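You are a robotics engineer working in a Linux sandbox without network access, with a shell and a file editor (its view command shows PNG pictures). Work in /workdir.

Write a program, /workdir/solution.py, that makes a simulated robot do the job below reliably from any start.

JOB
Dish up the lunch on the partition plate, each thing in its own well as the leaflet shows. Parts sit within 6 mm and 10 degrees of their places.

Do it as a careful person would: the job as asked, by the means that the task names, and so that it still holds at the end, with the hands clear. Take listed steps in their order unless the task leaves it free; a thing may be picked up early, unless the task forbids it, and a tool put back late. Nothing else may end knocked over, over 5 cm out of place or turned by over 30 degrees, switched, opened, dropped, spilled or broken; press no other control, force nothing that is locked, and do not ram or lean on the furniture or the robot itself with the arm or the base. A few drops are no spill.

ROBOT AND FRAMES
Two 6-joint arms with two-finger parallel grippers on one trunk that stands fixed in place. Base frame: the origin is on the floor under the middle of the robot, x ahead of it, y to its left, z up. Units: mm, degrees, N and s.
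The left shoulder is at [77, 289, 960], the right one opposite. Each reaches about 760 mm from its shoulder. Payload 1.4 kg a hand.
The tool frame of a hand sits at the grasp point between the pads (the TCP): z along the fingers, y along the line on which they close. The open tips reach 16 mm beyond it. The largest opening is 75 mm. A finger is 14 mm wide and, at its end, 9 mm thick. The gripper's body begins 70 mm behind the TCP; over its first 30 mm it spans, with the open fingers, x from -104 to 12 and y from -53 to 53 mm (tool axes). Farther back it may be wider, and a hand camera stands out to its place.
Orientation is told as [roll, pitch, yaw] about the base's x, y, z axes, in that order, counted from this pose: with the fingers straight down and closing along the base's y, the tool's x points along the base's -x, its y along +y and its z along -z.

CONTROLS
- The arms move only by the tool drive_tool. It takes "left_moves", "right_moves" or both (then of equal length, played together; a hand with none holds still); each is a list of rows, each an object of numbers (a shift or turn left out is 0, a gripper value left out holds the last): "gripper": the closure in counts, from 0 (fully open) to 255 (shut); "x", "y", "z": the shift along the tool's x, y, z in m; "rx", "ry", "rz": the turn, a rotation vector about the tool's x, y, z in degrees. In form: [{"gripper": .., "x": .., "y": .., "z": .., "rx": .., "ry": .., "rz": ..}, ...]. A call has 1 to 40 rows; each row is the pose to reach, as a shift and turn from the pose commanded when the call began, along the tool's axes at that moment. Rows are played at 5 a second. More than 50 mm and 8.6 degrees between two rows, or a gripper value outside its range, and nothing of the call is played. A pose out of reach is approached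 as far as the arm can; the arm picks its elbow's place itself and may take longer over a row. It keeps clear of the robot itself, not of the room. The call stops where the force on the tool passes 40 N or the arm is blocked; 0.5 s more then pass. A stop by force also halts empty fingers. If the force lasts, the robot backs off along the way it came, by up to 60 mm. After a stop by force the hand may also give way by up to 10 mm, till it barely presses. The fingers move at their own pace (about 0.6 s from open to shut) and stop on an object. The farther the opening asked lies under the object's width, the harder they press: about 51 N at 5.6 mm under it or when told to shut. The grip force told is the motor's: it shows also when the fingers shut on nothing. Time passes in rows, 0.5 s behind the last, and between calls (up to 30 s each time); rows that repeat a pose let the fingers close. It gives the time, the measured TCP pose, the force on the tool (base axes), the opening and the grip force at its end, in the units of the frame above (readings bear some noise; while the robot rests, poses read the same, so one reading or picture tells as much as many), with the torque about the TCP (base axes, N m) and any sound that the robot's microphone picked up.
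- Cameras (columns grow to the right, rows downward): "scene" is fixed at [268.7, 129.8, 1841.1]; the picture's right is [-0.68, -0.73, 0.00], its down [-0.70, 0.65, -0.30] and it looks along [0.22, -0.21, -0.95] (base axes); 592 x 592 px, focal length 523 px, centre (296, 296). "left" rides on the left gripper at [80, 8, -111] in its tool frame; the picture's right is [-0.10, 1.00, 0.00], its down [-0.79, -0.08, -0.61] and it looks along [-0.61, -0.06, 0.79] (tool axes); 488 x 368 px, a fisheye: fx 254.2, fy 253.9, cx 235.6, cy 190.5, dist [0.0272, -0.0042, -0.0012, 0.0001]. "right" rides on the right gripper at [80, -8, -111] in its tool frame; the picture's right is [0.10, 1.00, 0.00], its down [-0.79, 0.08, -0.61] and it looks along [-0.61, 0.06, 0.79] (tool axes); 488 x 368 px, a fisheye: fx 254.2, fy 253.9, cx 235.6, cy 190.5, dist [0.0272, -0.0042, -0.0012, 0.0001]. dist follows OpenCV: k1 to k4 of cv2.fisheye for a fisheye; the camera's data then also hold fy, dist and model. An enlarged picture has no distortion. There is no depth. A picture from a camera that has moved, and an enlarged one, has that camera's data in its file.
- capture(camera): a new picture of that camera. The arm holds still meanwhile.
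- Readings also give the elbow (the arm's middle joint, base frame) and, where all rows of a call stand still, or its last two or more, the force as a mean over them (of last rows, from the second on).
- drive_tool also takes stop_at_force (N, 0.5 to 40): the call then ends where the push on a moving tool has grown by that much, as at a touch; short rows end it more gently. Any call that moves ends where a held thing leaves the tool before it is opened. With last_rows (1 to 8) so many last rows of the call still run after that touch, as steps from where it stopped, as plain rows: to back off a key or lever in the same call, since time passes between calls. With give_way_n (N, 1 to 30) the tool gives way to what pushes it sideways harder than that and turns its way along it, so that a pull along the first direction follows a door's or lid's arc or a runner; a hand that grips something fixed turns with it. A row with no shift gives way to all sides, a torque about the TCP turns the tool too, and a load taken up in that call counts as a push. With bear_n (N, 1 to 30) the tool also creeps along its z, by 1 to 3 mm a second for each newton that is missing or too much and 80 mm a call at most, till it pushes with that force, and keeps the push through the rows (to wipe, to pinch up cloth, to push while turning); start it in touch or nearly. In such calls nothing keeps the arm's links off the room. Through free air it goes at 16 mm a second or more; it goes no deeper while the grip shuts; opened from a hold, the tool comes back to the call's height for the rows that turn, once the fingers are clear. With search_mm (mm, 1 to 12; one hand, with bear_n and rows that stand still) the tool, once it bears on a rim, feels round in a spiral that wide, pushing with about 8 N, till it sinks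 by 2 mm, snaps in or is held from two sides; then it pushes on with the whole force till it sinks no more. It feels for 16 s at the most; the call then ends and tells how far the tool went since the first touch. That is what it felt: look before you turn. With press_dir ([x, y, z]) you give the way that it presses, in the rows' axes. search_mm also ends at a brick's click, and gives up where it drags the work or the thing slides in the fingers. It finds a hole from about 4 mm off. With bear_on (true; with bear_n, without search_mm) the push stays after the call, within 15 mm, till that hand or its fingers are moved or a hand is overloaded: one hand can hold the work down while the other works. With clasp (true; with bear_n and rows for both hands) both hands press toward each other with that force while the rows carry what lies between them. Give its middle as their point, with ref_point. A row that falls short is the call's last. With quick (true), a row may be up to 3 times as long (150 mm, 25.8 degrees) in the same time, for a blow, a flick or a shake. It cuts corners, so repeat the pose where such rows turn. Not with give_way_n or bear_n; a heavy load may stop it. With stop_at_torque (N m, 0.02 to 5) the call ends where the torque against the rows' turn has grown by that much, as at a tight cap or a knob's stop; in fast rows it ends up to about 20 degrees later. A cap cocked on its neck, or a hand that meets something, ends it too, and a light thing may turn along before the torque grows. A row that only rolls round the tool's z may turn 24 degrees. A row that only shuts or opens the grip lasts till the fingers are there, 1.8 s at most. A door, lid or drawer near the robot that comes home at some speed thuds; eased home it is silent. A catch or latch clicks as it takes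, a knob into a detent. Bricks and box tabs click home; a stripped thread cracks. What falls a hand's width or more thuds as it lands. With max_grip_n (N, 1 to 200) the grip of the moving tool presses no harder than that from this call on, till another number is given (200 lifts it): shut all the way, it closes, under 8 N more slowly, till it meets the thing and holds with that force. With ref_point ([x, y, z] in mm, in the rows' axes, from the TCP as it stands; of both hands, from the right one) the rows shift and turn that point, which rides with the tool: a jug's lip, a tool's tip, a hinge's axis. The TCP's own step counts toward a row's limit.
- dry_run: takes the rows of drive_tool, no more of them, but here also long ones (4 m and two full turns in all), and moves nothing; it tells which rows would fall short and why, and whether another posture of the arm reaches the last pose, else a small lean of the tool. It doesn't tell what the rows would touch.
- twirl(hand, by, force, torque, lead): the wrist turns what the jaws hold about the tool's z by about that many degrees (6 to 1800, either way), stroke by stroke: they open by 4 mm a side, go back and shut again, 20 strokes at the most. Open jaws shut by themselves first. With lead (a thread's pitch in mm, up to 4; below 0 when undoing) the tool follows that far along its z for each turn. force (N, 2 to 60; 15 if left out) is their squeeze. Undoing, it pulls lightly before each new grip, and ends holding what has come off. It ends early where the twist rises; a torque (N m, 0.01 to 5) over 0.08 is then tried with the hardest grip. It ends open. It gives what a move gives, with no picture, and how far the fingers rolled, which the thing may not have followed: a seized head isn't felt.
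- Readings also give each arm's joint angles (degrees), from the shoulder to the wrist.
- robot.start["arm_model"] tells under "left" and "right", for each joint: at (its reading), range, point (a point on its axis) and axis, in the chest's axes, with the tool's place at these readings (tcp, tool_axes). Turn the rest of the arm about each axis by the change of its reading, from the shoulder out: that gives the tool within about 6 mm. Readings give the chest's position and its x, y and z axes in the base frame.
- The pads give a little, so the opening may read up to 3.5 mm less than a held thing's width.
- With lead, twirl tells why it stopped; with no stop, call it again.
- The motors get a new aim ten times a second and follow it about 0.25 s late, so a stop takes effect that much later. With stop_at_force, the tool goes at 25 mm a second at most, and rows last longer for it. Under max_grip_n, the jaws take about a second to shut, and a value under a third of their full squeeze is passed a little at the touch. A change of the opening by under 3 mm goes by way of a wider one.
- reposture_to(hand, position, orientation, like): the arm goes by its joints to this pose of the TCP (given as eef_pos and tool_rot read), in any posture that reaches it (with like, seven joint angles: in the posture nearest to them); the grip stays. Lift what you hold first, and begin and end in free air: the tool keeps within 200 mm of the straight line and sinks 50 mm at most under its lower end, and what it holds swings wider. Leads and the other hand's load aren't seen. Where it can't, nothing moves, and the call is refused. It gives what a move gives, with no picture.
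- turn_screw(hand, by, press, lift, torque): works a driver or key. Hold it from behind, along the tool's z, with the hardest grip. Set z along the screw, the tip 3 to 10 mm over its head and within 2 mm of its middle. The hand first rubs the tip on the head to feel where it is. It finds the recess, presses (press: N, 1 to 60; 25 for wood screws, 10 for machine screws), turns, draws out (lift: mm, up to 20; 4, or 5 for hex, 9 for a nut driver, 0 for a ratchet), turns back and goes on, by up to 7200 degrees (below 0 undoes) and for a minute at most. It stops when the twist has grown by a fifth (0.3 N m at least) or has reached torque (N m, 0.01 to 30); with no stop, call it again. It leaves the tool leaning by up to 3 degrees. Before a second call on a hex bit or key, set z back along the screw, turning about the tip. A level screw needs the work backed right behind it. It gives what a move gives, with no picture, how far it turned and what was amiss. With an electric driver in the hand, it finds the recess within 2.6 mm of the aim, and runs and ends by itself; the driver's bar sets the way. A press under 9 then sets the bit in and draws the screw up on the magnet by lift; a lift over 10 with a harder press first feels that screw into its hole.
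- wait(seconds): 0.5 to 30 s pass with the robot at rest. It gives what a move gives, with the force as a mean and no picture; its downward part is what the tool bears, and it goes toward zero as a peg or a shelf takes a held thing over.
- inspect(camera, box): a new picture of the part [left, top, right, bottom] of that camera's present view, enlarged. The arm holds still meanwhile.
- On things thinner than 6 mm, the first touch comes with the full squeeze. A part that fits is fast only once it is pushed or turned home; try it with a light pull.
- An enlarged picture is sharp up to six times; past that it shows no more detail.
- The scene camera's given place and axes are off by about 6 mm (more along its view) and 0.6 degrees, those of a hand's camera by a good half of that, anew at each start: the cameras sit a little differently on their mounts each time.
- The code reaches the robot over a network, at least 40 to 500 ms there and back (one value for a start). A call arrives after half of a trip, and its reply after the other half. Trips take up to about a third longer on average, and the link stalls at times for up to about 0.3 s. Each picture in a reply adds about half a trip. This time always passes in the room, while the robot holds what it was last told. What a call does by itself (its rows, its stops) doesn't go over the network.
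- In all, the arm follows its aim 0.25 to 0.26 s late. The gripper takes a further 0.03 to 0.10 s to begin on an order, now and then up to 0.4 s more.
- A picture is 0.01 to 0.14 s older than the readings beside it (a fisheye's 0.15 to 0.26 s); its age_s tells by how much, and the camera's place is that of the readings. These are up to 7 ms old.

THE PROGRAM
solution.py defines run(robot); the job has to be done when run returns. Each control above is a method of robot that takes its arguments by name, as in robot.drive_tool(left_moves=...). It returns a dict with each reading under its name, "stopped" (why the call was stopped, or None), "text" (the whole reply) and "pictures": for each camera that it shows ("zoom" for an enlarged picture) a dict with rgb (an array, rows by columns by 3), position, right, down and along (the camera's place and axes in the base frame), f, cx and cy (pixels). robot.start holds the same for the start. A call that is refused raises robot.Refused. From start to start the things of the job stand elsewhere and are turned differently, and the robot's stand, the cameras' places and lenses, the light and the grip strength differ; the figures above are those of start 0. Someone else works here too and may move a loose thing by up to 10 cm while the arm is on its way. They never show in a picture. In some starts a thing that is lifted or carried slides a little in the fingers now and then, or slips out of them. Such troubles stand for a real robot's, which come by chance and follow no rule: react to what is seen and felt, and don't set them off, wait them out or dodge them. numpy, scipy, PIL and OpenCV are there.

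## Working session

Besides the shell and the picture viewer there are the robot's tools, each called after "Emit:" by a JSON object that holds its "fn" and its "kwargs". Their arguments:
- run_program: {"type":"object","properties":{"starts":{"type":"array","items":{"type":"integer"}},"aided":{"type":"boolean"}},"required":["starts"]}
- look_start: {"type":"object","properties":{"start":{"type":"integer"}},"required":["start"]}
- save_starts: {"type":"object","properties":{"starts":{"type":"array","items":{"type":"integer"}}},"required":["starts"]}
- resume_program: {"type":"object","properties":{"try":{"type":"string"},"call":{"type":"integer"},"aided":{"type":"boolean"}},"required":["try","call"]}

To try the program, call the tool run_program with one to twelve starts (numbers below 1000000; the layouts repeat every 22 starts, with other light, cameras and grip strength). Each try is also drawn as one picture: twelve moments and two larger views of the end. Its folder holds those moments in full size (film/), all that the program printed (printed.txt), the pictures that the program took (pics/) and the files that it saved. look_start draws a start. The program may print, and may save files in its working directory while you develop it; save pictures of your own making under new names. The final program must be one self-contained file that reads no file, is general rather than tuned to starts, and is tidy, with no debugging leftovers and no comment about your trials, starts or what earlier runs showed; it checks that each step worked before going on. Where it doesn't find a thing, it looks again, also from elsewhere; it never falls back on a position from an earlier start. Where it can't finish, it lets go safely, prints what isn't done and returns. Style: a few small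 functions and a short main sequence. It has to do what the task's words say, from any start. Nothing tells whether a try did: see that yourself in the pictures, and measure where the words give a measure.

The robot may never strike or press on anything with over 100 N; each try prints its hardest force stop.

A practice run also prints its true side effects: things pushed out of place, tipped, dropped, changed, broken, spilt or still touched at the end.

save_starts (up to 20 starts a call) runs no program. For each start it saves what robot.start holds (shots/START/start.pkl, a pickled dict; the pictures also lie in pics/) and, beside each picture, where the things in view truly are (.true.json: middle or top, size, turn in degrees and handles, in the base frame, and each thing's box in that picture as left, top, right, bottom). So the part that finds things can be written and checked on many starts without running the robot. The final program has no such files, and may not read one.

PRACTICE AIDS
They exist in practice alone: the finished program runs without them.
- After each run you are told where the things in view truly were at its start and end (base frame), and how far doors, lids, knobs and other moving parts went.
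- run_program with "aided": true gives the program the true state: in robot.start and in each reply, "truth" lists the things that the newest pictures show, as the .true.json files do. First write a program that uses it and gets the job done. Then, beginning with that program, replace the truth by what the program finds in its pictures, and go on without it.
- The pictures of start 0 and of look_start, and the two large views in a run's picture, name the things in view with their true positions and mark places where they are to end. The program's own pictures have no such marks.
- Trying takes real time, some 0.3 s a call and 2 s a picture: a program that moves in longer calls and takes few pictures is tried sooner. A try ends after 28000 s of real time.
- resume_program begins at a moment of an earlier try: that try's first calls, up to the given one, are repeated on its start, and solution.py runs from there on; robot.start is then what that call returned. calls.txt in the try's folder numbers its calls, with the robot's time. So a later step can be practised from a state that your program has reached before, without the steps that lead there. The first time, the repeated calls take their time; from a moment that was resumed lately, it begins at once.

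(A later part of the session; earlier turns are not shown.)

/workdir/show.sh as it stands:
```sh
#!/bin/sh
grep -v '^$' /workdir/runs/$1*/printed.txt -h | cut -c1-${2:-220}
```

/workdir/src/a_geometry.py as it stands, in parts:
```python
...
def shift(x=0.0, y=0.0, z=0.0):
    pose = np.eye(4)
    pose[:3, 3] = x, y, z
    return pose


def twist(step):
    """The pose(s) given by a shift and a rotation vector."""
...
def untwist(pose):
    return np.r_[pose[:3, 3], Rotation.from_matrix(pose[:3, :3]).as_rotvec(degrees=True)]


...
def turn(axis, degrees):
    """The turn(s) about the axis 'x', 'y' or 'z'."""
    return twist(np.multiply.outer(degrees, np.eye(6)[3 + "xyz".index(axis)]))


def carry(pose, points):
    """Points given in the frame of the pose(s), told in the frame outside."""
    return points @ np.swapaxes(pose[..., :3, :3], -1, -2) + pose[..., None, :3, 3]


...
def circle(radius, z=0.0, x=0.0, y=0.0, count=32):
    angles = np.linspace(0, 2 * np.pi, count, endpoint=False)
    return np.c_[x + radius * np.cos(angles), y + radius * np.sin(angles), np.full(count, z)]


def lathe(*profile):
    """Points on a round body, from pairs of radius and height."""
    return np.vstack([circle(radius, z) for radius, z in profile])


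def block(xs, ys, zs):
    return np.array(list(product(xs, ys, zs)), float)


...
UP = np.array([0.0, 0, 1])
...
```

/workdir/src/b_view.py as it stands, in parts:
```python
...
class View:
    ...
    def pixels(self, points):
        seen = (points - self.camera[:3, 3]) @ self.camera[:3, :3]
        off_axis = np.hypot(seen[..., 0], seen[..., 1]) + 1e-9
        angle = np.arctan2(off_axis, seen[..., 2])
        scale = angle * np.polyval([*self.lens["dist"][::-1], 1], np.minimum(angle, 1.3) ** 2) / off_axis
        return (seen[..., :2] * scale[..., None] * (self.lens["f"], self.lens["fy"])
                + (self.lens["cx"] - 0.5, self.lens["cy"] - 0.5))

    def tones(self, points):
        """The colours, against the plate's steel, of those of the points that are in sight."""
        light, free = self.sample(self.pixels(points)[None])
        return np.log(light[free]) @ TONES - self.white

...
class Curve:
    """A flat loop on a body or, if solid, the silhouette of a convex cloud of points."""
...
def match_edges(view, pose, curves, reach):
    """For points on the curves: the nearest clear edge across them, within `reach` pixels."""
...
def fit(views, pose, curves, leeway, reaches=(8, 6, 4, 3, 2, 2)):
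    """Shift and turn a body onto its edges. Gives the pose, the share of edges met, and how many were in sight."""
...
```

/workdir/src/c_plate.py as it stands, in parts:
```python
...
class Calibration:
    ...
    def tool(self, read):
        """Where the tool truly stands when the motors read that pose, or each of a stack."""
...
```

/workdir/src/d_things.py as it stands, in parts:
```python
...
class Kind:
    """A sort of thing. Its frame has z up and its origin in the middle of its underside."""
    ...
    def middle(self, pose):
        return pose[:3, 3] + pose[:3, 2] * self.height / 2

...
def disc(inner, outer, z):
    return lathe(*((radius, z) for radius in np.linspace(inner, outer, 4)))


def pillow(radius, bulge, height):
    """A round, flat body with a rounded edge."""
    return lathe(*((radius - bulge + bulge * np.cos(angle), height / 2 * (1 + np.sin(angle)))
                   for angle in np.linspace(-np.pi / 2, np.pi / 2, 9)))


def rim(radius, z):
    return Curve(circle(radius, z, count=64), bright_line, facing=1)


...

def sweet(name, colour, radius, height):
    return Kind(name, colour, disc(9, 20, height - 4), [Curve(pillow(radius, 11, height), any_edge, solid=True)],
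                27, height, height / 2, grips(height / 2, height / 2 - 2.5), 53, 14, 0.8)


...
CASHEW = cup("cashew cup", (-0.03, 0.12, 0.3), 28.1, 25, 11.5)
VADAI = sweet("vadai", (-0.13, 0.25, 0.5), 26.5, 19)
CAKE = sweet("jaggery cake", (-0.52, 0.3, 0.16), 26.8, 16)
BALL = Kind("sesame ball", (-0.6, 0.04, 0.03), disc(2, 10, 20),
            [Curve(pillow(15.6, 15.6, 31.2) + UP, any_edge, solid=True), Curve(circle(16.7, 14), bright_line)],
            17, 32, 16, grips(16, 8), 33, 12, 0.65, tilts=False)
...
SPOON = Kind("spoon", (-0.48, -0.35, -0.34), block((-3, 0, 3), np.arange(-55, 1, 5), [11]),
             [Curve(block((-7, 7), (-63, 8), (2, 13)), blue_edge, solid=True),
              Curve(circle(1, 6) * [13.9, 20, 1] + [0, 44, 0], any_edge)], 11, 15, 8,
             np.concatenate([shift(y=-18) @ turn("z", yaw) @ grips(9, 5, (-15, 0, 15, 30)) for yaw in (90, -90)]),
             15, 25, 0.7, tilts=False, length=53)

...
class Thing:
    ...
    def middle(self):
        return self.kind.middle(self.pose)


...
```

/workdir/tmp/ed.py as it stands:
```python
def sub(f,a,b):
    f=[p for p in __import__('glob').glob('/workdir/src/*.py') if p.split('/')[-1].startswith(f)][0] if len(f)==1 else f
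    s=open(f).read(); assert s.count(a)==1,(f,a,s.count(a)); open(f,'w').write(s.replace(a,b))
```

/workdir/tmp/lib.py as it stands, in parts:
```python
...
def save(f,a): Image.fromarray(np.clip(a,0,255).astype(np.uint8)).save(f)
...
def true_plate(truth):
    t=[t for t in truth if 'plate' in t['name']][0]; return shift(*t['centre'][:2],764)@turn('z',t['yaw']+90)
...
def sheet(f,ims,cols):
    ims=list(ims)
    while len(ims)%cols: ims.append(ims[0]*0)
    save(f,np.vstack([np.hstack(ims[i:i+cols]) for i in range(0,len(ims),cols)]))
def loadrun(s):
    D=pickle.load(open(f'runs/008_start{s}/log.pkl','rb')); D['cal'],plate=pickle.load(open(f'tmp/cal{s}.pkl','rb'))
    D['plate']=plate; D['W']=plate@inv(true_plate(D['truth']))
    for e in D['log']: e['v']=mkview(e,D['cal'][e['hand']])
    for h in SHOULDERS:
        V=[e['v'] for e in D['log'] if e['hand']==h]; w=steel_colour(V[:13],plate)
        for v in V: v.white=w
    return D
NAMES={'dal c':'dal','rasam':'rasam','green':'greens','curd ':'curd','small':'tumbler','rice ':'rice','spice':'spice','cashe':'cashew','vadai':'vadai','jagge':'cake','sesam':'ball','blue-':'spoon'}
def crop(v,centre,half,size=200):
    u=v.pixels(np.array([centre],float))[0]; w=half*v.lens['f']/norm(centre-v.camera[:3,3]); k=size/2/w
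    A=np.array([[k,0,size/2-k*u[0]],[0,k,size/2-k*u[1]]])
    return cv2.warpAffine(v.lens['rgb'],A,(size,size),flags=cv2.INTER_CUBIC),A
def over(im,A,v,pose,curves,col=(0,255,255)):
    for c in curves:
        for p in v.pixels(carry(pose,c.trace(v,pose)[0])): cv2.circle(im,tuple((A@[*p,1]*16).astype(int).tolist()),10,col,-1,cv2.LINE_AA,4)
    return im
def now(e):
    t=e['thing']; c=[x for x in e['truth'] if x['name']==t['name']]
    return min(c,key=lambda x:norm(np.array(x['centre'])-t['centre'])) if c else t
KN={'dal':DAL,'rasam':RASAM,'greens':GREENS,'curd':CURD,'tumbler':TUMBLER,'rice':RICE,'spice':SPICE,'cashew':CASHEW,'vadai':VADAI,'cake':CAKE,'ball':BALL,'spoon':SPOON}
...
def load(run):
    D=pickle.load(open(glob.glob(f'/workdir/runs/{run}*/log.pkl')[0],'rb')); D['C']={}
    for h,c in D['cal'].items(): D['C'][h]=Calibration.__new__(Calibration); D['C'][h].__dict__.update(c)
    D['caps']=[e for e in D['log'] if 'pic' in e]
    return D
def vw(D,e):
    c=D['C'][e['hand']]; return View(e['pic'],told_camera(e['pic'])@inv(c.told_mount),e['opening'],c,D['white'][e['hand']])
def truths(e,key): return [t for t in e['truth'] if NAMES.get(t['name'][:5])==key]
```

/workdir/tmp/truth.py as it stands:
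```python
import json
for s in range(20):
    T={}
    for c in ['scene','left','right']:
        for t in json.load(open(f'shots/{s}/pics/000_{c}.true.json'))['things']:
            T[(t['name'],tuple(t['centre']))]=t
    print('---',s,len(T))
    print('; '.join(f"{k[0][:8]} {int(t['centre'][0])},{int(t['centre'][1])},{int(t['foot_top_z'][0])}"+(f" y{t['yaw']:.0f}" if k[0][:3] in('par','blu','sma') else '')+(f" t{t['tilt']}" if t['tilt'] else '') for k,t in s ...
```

View /workdir/tmp/a.png

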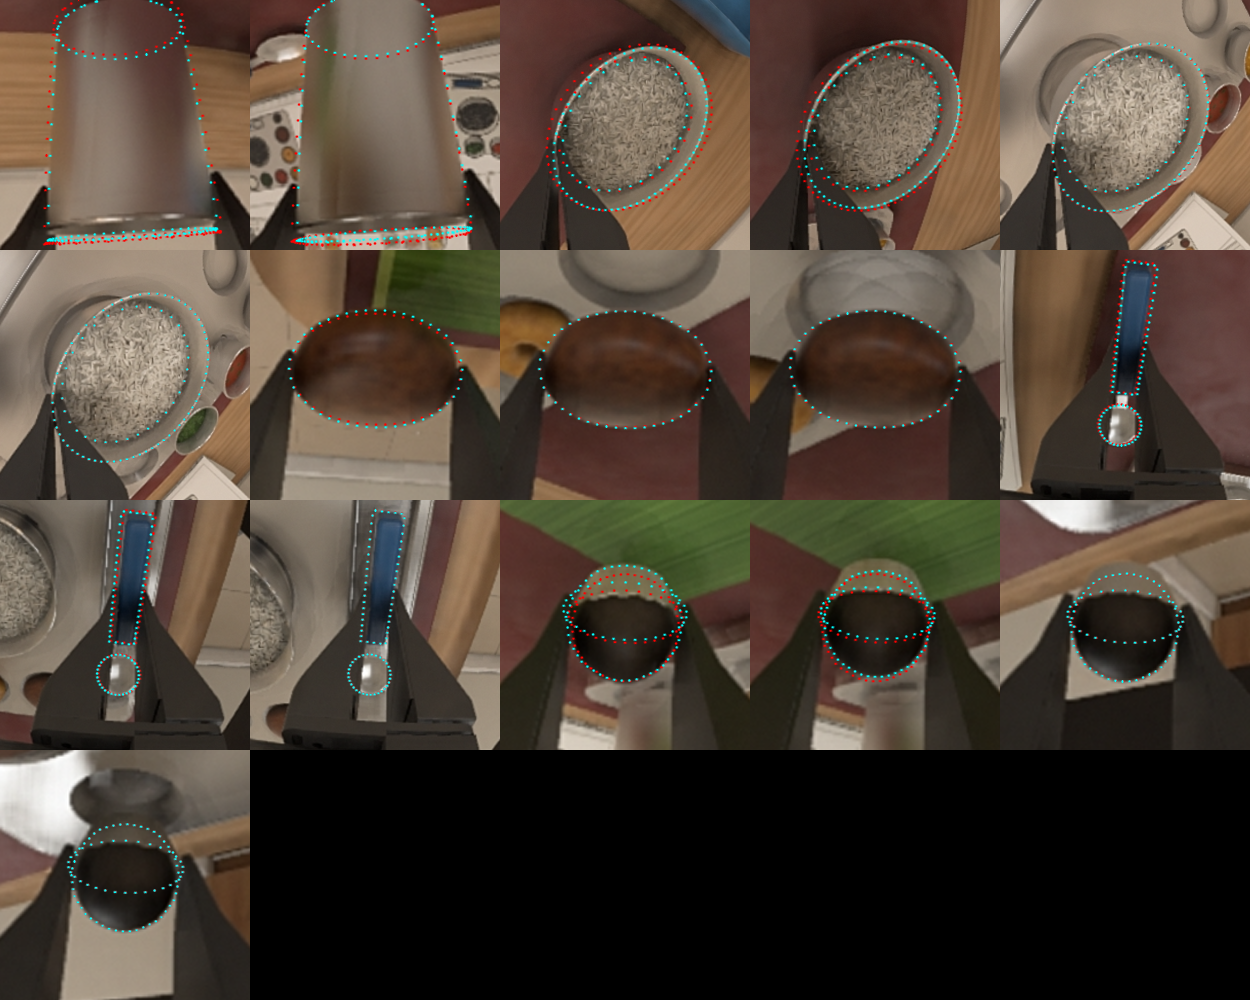

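```bash
cd /workdir && export OMP_NUM_THREADS=1; cat > tmp/t32.py <<'E'
exec(open('tmp/lib.py').read())
# bundle fit of shapes: groups of views sharing one pose
D=load('012'); C=D['caps']; C=[e for e,f in zip(C,C[1:]+[dict(call=0)]) if f['call']!=e['call']+1 and e['call']>63]
P0=C[0]['plate']; W=P0@inv(true_plate(C[0]['truth']))
key=sys.argv[1]; k=KN[key]; groups={}
for e in C:
    v=None
    if e['hand'] in e['holds'] and e['holds'][e['hand']][0]==k.name:
        v=vw(D,e); groups[('h',e['call'])]=[[v],v.tool@inv(e['holds'][e['hand']][1]),True]; continue
    for t in truths(e,key):
        pose=W@shift(*t['centre'])@turn('z',t['yaw']+90)@shift(z=-t['size'][2]/2)
        if t['tilt']>1 or t['foot_top_z'][0]>760 or norm(pose[:3,3]-e['pic']['position'])>260: continue
        v=v or vw(D,e)
        if len(v.tones(carry(pose,circle(k.radius,k.face))))>20:
            g=groups.setdefault((e['hand'],*t['centre']),[[],pose,False])
            if all(norm(u.camera[:3,3]-v.camera[:3,3])>15 for u in g[0]) and len(g[0])<8: g[0].append(v)
G=[g for g in groups.values() if g[2] or len(g[0])>1]; print([(len(g[0]),g[2]) for g in G])
def shape(x):
    if key=='cake': return [Curve(lathe((x[0],0),(x[1],3),(x[2],7),(x[3],11),(x[4],14),(x[5],16)),any_edge,solid=True)]
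    if key=='ball': return [Curve(np.vstack([pillow(x[0],x[0],2*x[0])+[0,0,x[1]-x[0]],lathe((x[2],0),(x[3],x[4]))]),any_edge,solid=True),Curve(circle(x[5],x[6]),bright_line)]
    if key=='spoon': return [Curve(block((-x[0],x[0]),(x[1],x[2]),(x[3],x[4])),blue_edge,solid=True),Curve(circle(1,x[5])*[x[6],x[7],1]+[0,x[8],0],any_edge)]
x=np.array({'cake':[22,26,27,25,20,12],'ball':[15.6,16.6,11,16.7,17,16.7,17],'spoon':[6,-63,8,2,12,6,13.9,20,44]}[key],float); x0=x.copy()
nud=twist(np.eye(6)*.01)
for it in range(10):
    n=len(x)+6*len(G); H=np.zeros((n,n)); b=np.zeros(n); H[:len(x),:len(x)]=np.eye(len(x))*1; b[:len(x)]=x0-x; res=[];ws=[]
    for gi,g in enumerate(G):
        if it==0: g.append(g[1])
        sl=slice(len(x)+6*gi,len(x)+6*gi+6); lee=np.array([4,4,1.5,3 if g[2] else .01,3 if g[2] else .01,5 if key=='spoon' else .01]); H[sl,sl]+=np.diag(4/lee**2); b[sl]+=4/lee**2*untwist(inv(g[1])@g[3])
        for v in g[0]:
            for ci,c in enumerate(shape(x)):
                pts,ac,off,cl=match_edges(v,g[1],[c],[6,5,4,3,3,2,2,2,2,2][it])
                if not len(pts): continue
                idx=norm(pts[:,None]-c.points,axis=2).argmin(1); J=np.zeros((len(pts),n)); p0=v.pixels(carry(g[1],pts))
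                for i in range(len(x)):
                    d=shape(x+np.eye(len(x))[i]*.01)[ci].points-c.points; J[:,i]=((v.pixels(carry(g[1],pts+d[idx]))-p0)*ac).sum(1)*100
                J[:,sl]=((v.pixels(carry(g[1]@nud,pts))-p0)*ac).sum(-1).T*100
                w=cl[:,0]/(1+(off[:,0]/1.5)**2); H+=J.T*w@J; b+=J.T*w@off[:,0]; res.append(off[:,0]); ws.append(w)
    s=np.linalg.solve(H,b); x=x+s[:len(x)]
    for gi,g in enumerate(G): g[1]=g[1]@twist(s[len(x)+6*gi:len(x)+6*gi+6])
print(x,'rms',np.sqrt(np.average(np.concatenate(res)**2,weights=np.concatenate(ws))))
for g in G: print(g[2],untwist(inv(g[3])@g[1]),[round(fit([v],g[1],shape(x),[.1]*6,(2,))[1],2) for v in g[0]])
ims=[]
L=[(v,g[1]) for g in G for v in g[0]]; L.sort(key=lambda a:(a[0].camera[2,3]-a[1][2,3])/norm(a[0].camera[:3,3]-a[1][:3,3]))
for v,p in [L[i] for i in np.linspace(0,len(L)-1,5).astype(int)]:
    im,A=crop(v,k.middle(p),(k.radius+k.length)*1.35,260); ims.append(over(im,A,v,p,shape(x)))
sheet(f'tmp/s_{key}.png',ims,5)
E
for k in cake ball spoon; do python3 tmp/t32.py $k; done; python3 -c "
from PIL import Image; import numpy as np
Image.fromarray(np.vstack([np.array(Image.open(f'tmp/s_{k}.png')) for k in ('cake','ball','spoon')])).save('tmp/a.png')"
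```

```text
[(8, False), (3, False), (1, True), (1, True), (1, True), (6, False), (2, False)]
[22.   26.5  26.87 26.59 20.   12.  ] rms 0.7710747787992337
False [-2.74  2.56 -0.14 -0.   -0.   -0.  ] [np.float64(0.73), np.float64(0.84), np.float64(0.7), np.float64(0.36), np.float64(0.47), np.float64(0.76), np.float64(0.73), np.float64(0.66)]
False [ 3.6  -0.1   1.21  0.   -0.    0.  ] [np.float64(0.77), np.float64(0.51), np.float64(0.34)]
True [ 0.15 -1.78  0.28 -2.21 -0.01 -0.  ] [np.float64(0.67)]
True [ 0.11 -2.19  0.1   0.15 -0.27  0.  ] [np.float64(0.83)]
True [ 0.13 -2.59 -0.41  0.51 -0.56 -0.  ] [np.float64(0.72)]
False [ 0.11 -0.31  1.4   0.    0.   -0.  ] [np.float64(0.81), np.float64(0.55), np.float64(0.6), np.float64(0.65), np.float64(0.72), np.float64(0.68)]
False [-1.14  2.93  3.23  0.   -0.   -0.  ] [np.float64(0.58), np.float64(0.5)]
[(8, False), (8, False), (1, True), (6, False), (1, True), (1, True), (1, True), (2, False)]
[15.76 15.88 11.91 17.04 13.07 17.05 13.07] rms 0.8867324641852157
False [-0.03 -0.69 -0.82 -0.    0.   -0.  ] [np.float64(0.66), np.float64(0.58), np.float64(0.69), np.float64(0.67), np.float64(0.49), np.float64(0.21), np.float64(0.58), np.float64(0.32)]
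False [-2.76  1.48 -1.81  0.    0.    0.  ] [np.float64(0.18), np.float64(0.18), np.float64(0.38), np.float64(0.42), np.float64(0.64), np.float64(0.34), np.float64(0.57), np.float64(0.62)]
True [ 2.88  2.23 -0.07 -0.47 -0.   -0.  ] [np.float64(0.76)]
False [-0.7  -1.78 -0.61  0.    0.    0.  ] [np.float64(0.72), np.float64(0.63), np.float64(0.31), np.float64(0.44), np.float64(0.72), np.float64(0.64)]
True [ 1.75  2.15 -1.5  -0.18  0.06 -0.  ] [np.float64(0.71)]
True [ 1.86  1.54 -0.1   0.27 -0.28  0.  ] [np.float64(0.6)]
True [ 2.05  1.95 -0.28  0.29 -0.24 -0.  ] [np.float64(0.54)]
False [-1.1  -1.33 -0.08 -0.    0.   -0.  ] [np.float64(0.41), np.float64(0.5)]
[(6, False), (1, True), (1, True), (1, True), (4, False)]
[  5.6  -63.07   8.76   1.31  12.85   7.6   14.2   19.73  44.  ] rms 0.652304779211145
False [-1.26 -1.5  -3.27  0.    0.    0.58] [np.float64(0.75), np.float64(0.91), np.float64(0.75), np.float64(0.51), np.float64(0.82), np.float64(0.62)]
True [-0.35  1.07  0.12 -0.51 -0.5   0.3 ] [np.float64(0.78)]
True [-0.35  1.12  0.08 -0.38 -0.28  0.18] [np.float64(0.7)]
True [-1.21  0.41  0.02 -0.14 -0.34  0.02] [np.float64(0.71)]
False [-0.21  1.67  4.02 -0.    0.    0.05] [np.float64(0.61), np.float64(0.48), np.float64(0.71), np.float64(0.71)]
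```

View /workdir/tmp/a.png

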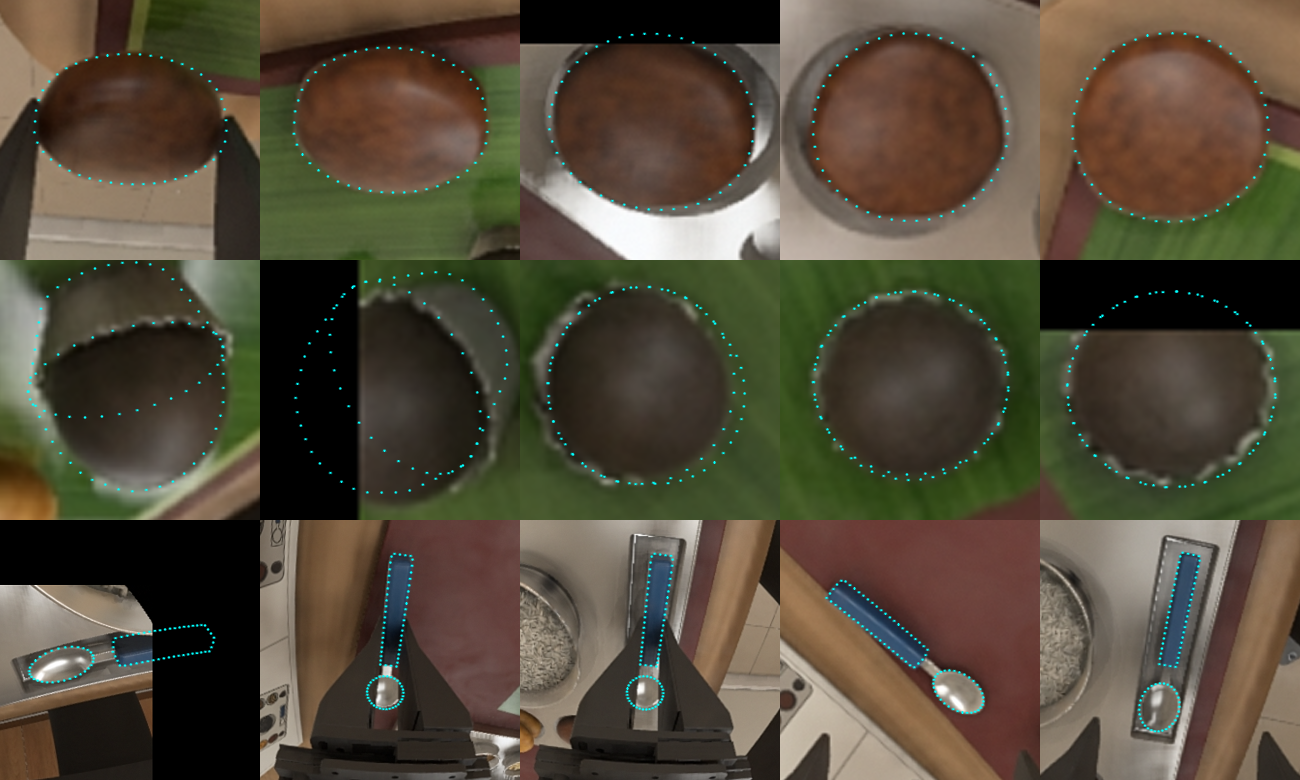

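```bash
cd /workdir && export OMP_NUM_THREADS=1; cat > tmp/e1.py <<'E'
exec(open('tmp/ed.py').read())
sub('d','''def sweet(name, colour, radius, height):
    return Kind(name, colour, disc(9, 20, height - 4), [Curve(pillow(radius, 11, height), any_edge, solid=True)],''','''def sweet(name, colour, bulge, height):
    return Kind(name, colour, disc(9, 20, height - 4), [Curve(pillow(26.8, bulge, height), any_edge, solid=True)],''')
sub('d','(-0.13, 0.25, 0.5), 26.5, 19)','(-0.13, 0.25, 0.5), 11.5, 19.4)')
sub('d','(-0.52, 0.3, 0.16), 26.8, 16)','(-0.52, 0.3, 0.16), 3.5, 16)')
sub('d','''[Curve(pillow(15.6, 15.6, 31.2) + UP, any_edge, solid=True), Curve(circle(16.7, 14), bright_line)],''','''[Curve(np.vstack([pillow(15.8, 15.8, 32), lathe((11.9, 0), (17, 13))]), any_edge, solid=True), rim(17, 13)],''')
sub('d','block((-7, 7), (-63, 8), (2, 13))','block((-5.6, 5.6), (-63, 8.8), (1.3, 12.9))')
sub('d','circle(1, 6) * [13.9, 20, 1]','circle(1, 7.6) * [14.2, 19.7, 1]')
sub('d','             15, 25, 0.7, tilts=False','             12, 25, 0.7, tilts=False')
E
python3 tmp/e1.py; cat tmp/t16.py; cat > tmp/t33.py <<'E'
exec(open('tmp/lib.py').read())
ims=[]
for s in (0,2,6,7,9,11):
    D=loadrun(s); t=[t for t in D['truth'] if 'tumbler' in t['name']]
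    E=[e for e in D['log'] if e.get('thing') and 'tumbler' in e['thing']['name']]
    print(s,len(D['log']),len(E),t and (t[0]['centre'],t[0]['yaw'],t[0]['tilt'],t[0]['foot_top_z']))
    for e in E[:3]:
        c=carry(D['W'],np.array([now(e)['centre']]))[0]; ims.append(crop(e['v'],c,75,220)[0])
    for _ in range(3-len(E[:3])): ims.append(np.zeros((220,220,3)))
sheet('tmp/a.png',ims,6)
E
python3 tmp/t33.py
```

```text
exec(open('tmp/lib.py').read())
KN={'dal':DAL,'rasam':RASAM,'greens':GREENS,'curd':CURD,'tumbler':TUMBLER,'rice':RICE,'spice':SPICE,'cashew':CASHEW,'vadai':VADAI,'cake':CAKE,'ball':BALL,'spoon':SPOON}
for s in map(int,sys.argv[1:]):
    D=loadrun(s); L=[e for e in D['log'] if e['tag']=='survey']; V=[e['v'] for e in L]; t0=time.time()
    scan=Scan(V,Grid((150,-600),(880,620))); print('---',s)
    for k,kind in KN.items():
        T=[t for e in (L[0],L[-1]) for t in e['truth'] if NAMES.get(t['name'][:5])==k]; out=[]
        for g in scan.guesses(kind):
            q,p=examine(V,kind,g); m=Thing(kind,(),p).middle(); d=[m-carry(D['W'],np.array([t['centre']]))[0] for t in T]; i=np.argmin(norm(d,axis=1))
            out.append('*%.2f %s t%.0f/%d'%(q,np.round(d[i]).astype(int),slant(p),T[i]['tilt']) if norm(d[i])<20 else '%.2f@%d,%d'%(q,*m[:2]) if q>.2 else '.')
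        print(k.ljust(8),' | '.join(out))
    print('%.0fs'%(time.time()-t0))
0 56 2 ([784.0, 233.0, 766.0], -43.0, 85, [731.0, 800.0])
2 56 2 ([684.0, 177.0, 766.0], 84.0, 85, [733.0, 798.0])
6 56 2 ([653.0, 77.0, 766.0], -87.0, 85, [722.0, 809.0])
7 56 2 ([567.0, 215.0, 787.0], 178.0, 0, [750.0, 825.0])
9 56 2 ([649.0, 89.0, 777.0], -171.0, 0, [740.0, 815.0])
11 56 2 ([540.0, 292.0, 787.0], 2.0, 0, [750.0, 825.0])
```

View /workdir/tmp/a.png

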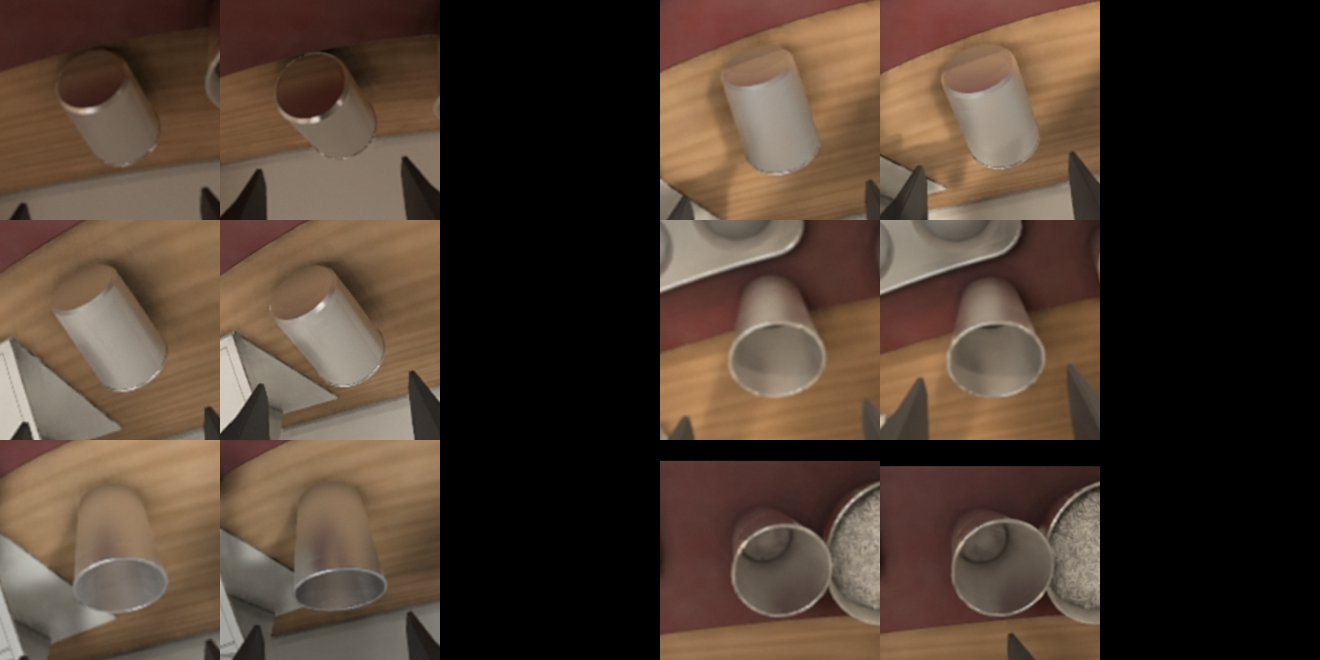

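```bash
cd /workdir && export OMP_NUM_THREADS=1; ./show.sh 012 420 | grep '!!' | cut -c7- | head -20; cat > tmp/t34.py <<'E'
exec(open('tmp/lib.py').read())
D=load(sys.argv[1]); last={}
for e in D['caps']:
    for t in e['truth']:
        k=NAMES.get(t['name'][:5])
        if k in('dal','rasam','greens','curd','tumbler','rice','spice','cashew','spoon'):
            if k in last and norm(np.subtract(t['centre'],last[k][0]))>8 and not e['holds'] and not last[k][1]: print(e['call'],k,last[k][0],t['centre'],t['tilt'],e['stage'])
            last[k]=(t['centre'],bool(e['holds']))
E
python3 tmp/t34.py 012; python3 tmp/truth.py | tr ';' '\n' | grep -e '---' -e blue -e small -e parti | tr '\n' ' ' | sed 's/---/\n/g'
```

```text
!! 657 /put ['stopped in row 8 (left hand): the held thing left the tool; the commanded pose is now the measured one']
!! 903 /locate ["left hand out of reach, approached as far as the arm can: row 28 (row 28: the arm would meet the robot's body; short by 5.0 mm and 0.0 degrees)"]
!! 1086 /put ['stopped in row 16 (left hand): the held thing left the tool; the commanded pose is now the measured one']
!! 1166 /put ['stopped in row 7 (right hand): the held thing left the tool; the commanded pose is now the measured one']
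!! 1465 /put ['stopped in row 8 (right hand): the held thing left the tool; the commanded pose is now the measured one']
!! 1656 /put ['stopped in row 8 (right hand): the held thing left the tool; the commanded pose is now the measured one']

 0 16 blue-han 586,-354,750 y173  partitio 543,-30,750 y-90  small tu 784,233,731 y-43 t85 
 1 16 blue-han 553,-233,750 y-90  partitio 395,43,750 y176  small tu 567,266,750 y-4 
 2 16 blue-han 605,-290,750 y-90  partitio 440,20,750 y-90  small tu 684,177,733 y84 t85 
 3 16 blue-han 608,-235,750 y-90  partitio 443,76,750 y-90  small tu 705,242,727 y-79 t85 
 4 16 blue-han 655,-240,750 y-90  partitio 490,70,750 y-90  small tu 738,203,740 y74 
 5 16 blue-han 555,-190,750 y-90  partitio 390,120,750 y-90  small tu 643,303,728 y-69 t85 
 6 16 blue-han 551,-386,750 y83  partitio 390,20,750 y-90  small tu 653,77,722 y-87 t85 
 7 16 blue-han 555,-240,750 y-90  partitio 390,70,750 y-90  small tu 567,215,750 y178 
 8 16 blue-han 565,-253,750 y-81  partitio 390,20,750 y-90  small tu 544,250,750 y163 
 9 16 blue-han 558,-339,750 y-89  partitio 402,-88,750 y178  small tu 649,89,740 y-171 
 10 16 blue-han 655,-240,750 y-90  partitio 490,70,750 y-90  small tu 730,119,728 y49 t85 
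 11 16 blue-han 557,-256,750 y-101  partitio 390,70,750 y-90  small tu 540,292,750 y2 
 12 16 blue-han 564,-232,750 y-98  partitio 390,20,750 y-90  small tu 630,209,740 y106 
 13 16 blue-han 555,-340,750 y-90  partitio 390,-30,750 y-90  small tu 408,266,750 y-6 
 14 16 blue-han 661,-338,750 y-89  partitio 491,-30,750 y-89  small tu 717,285,740 y160 
 15 16 blue-han 518,-278,750 y-161  partitio 390,70,750 y-90  small tu 490,324,750 y-121 
 16 16 blue-han 605,-340,750 y-90  partitio 440,-30,750 y-90  small tu 668,61,740 y-178 
 17 16 blue-han 675,-283,750 y-85  partitio 490,-30,750 y-90  small tu 739,147,740 y14 
 18 16 blue-han 605,-190,750 y-90  partitio 440,120,750 y-90  small tu 684,212,725 y-92 t85 
 19 16 blue-han 572,-373,750 y95  partitio 390,20,750 y-90  small tu 659,220,724 y102 t86 
```

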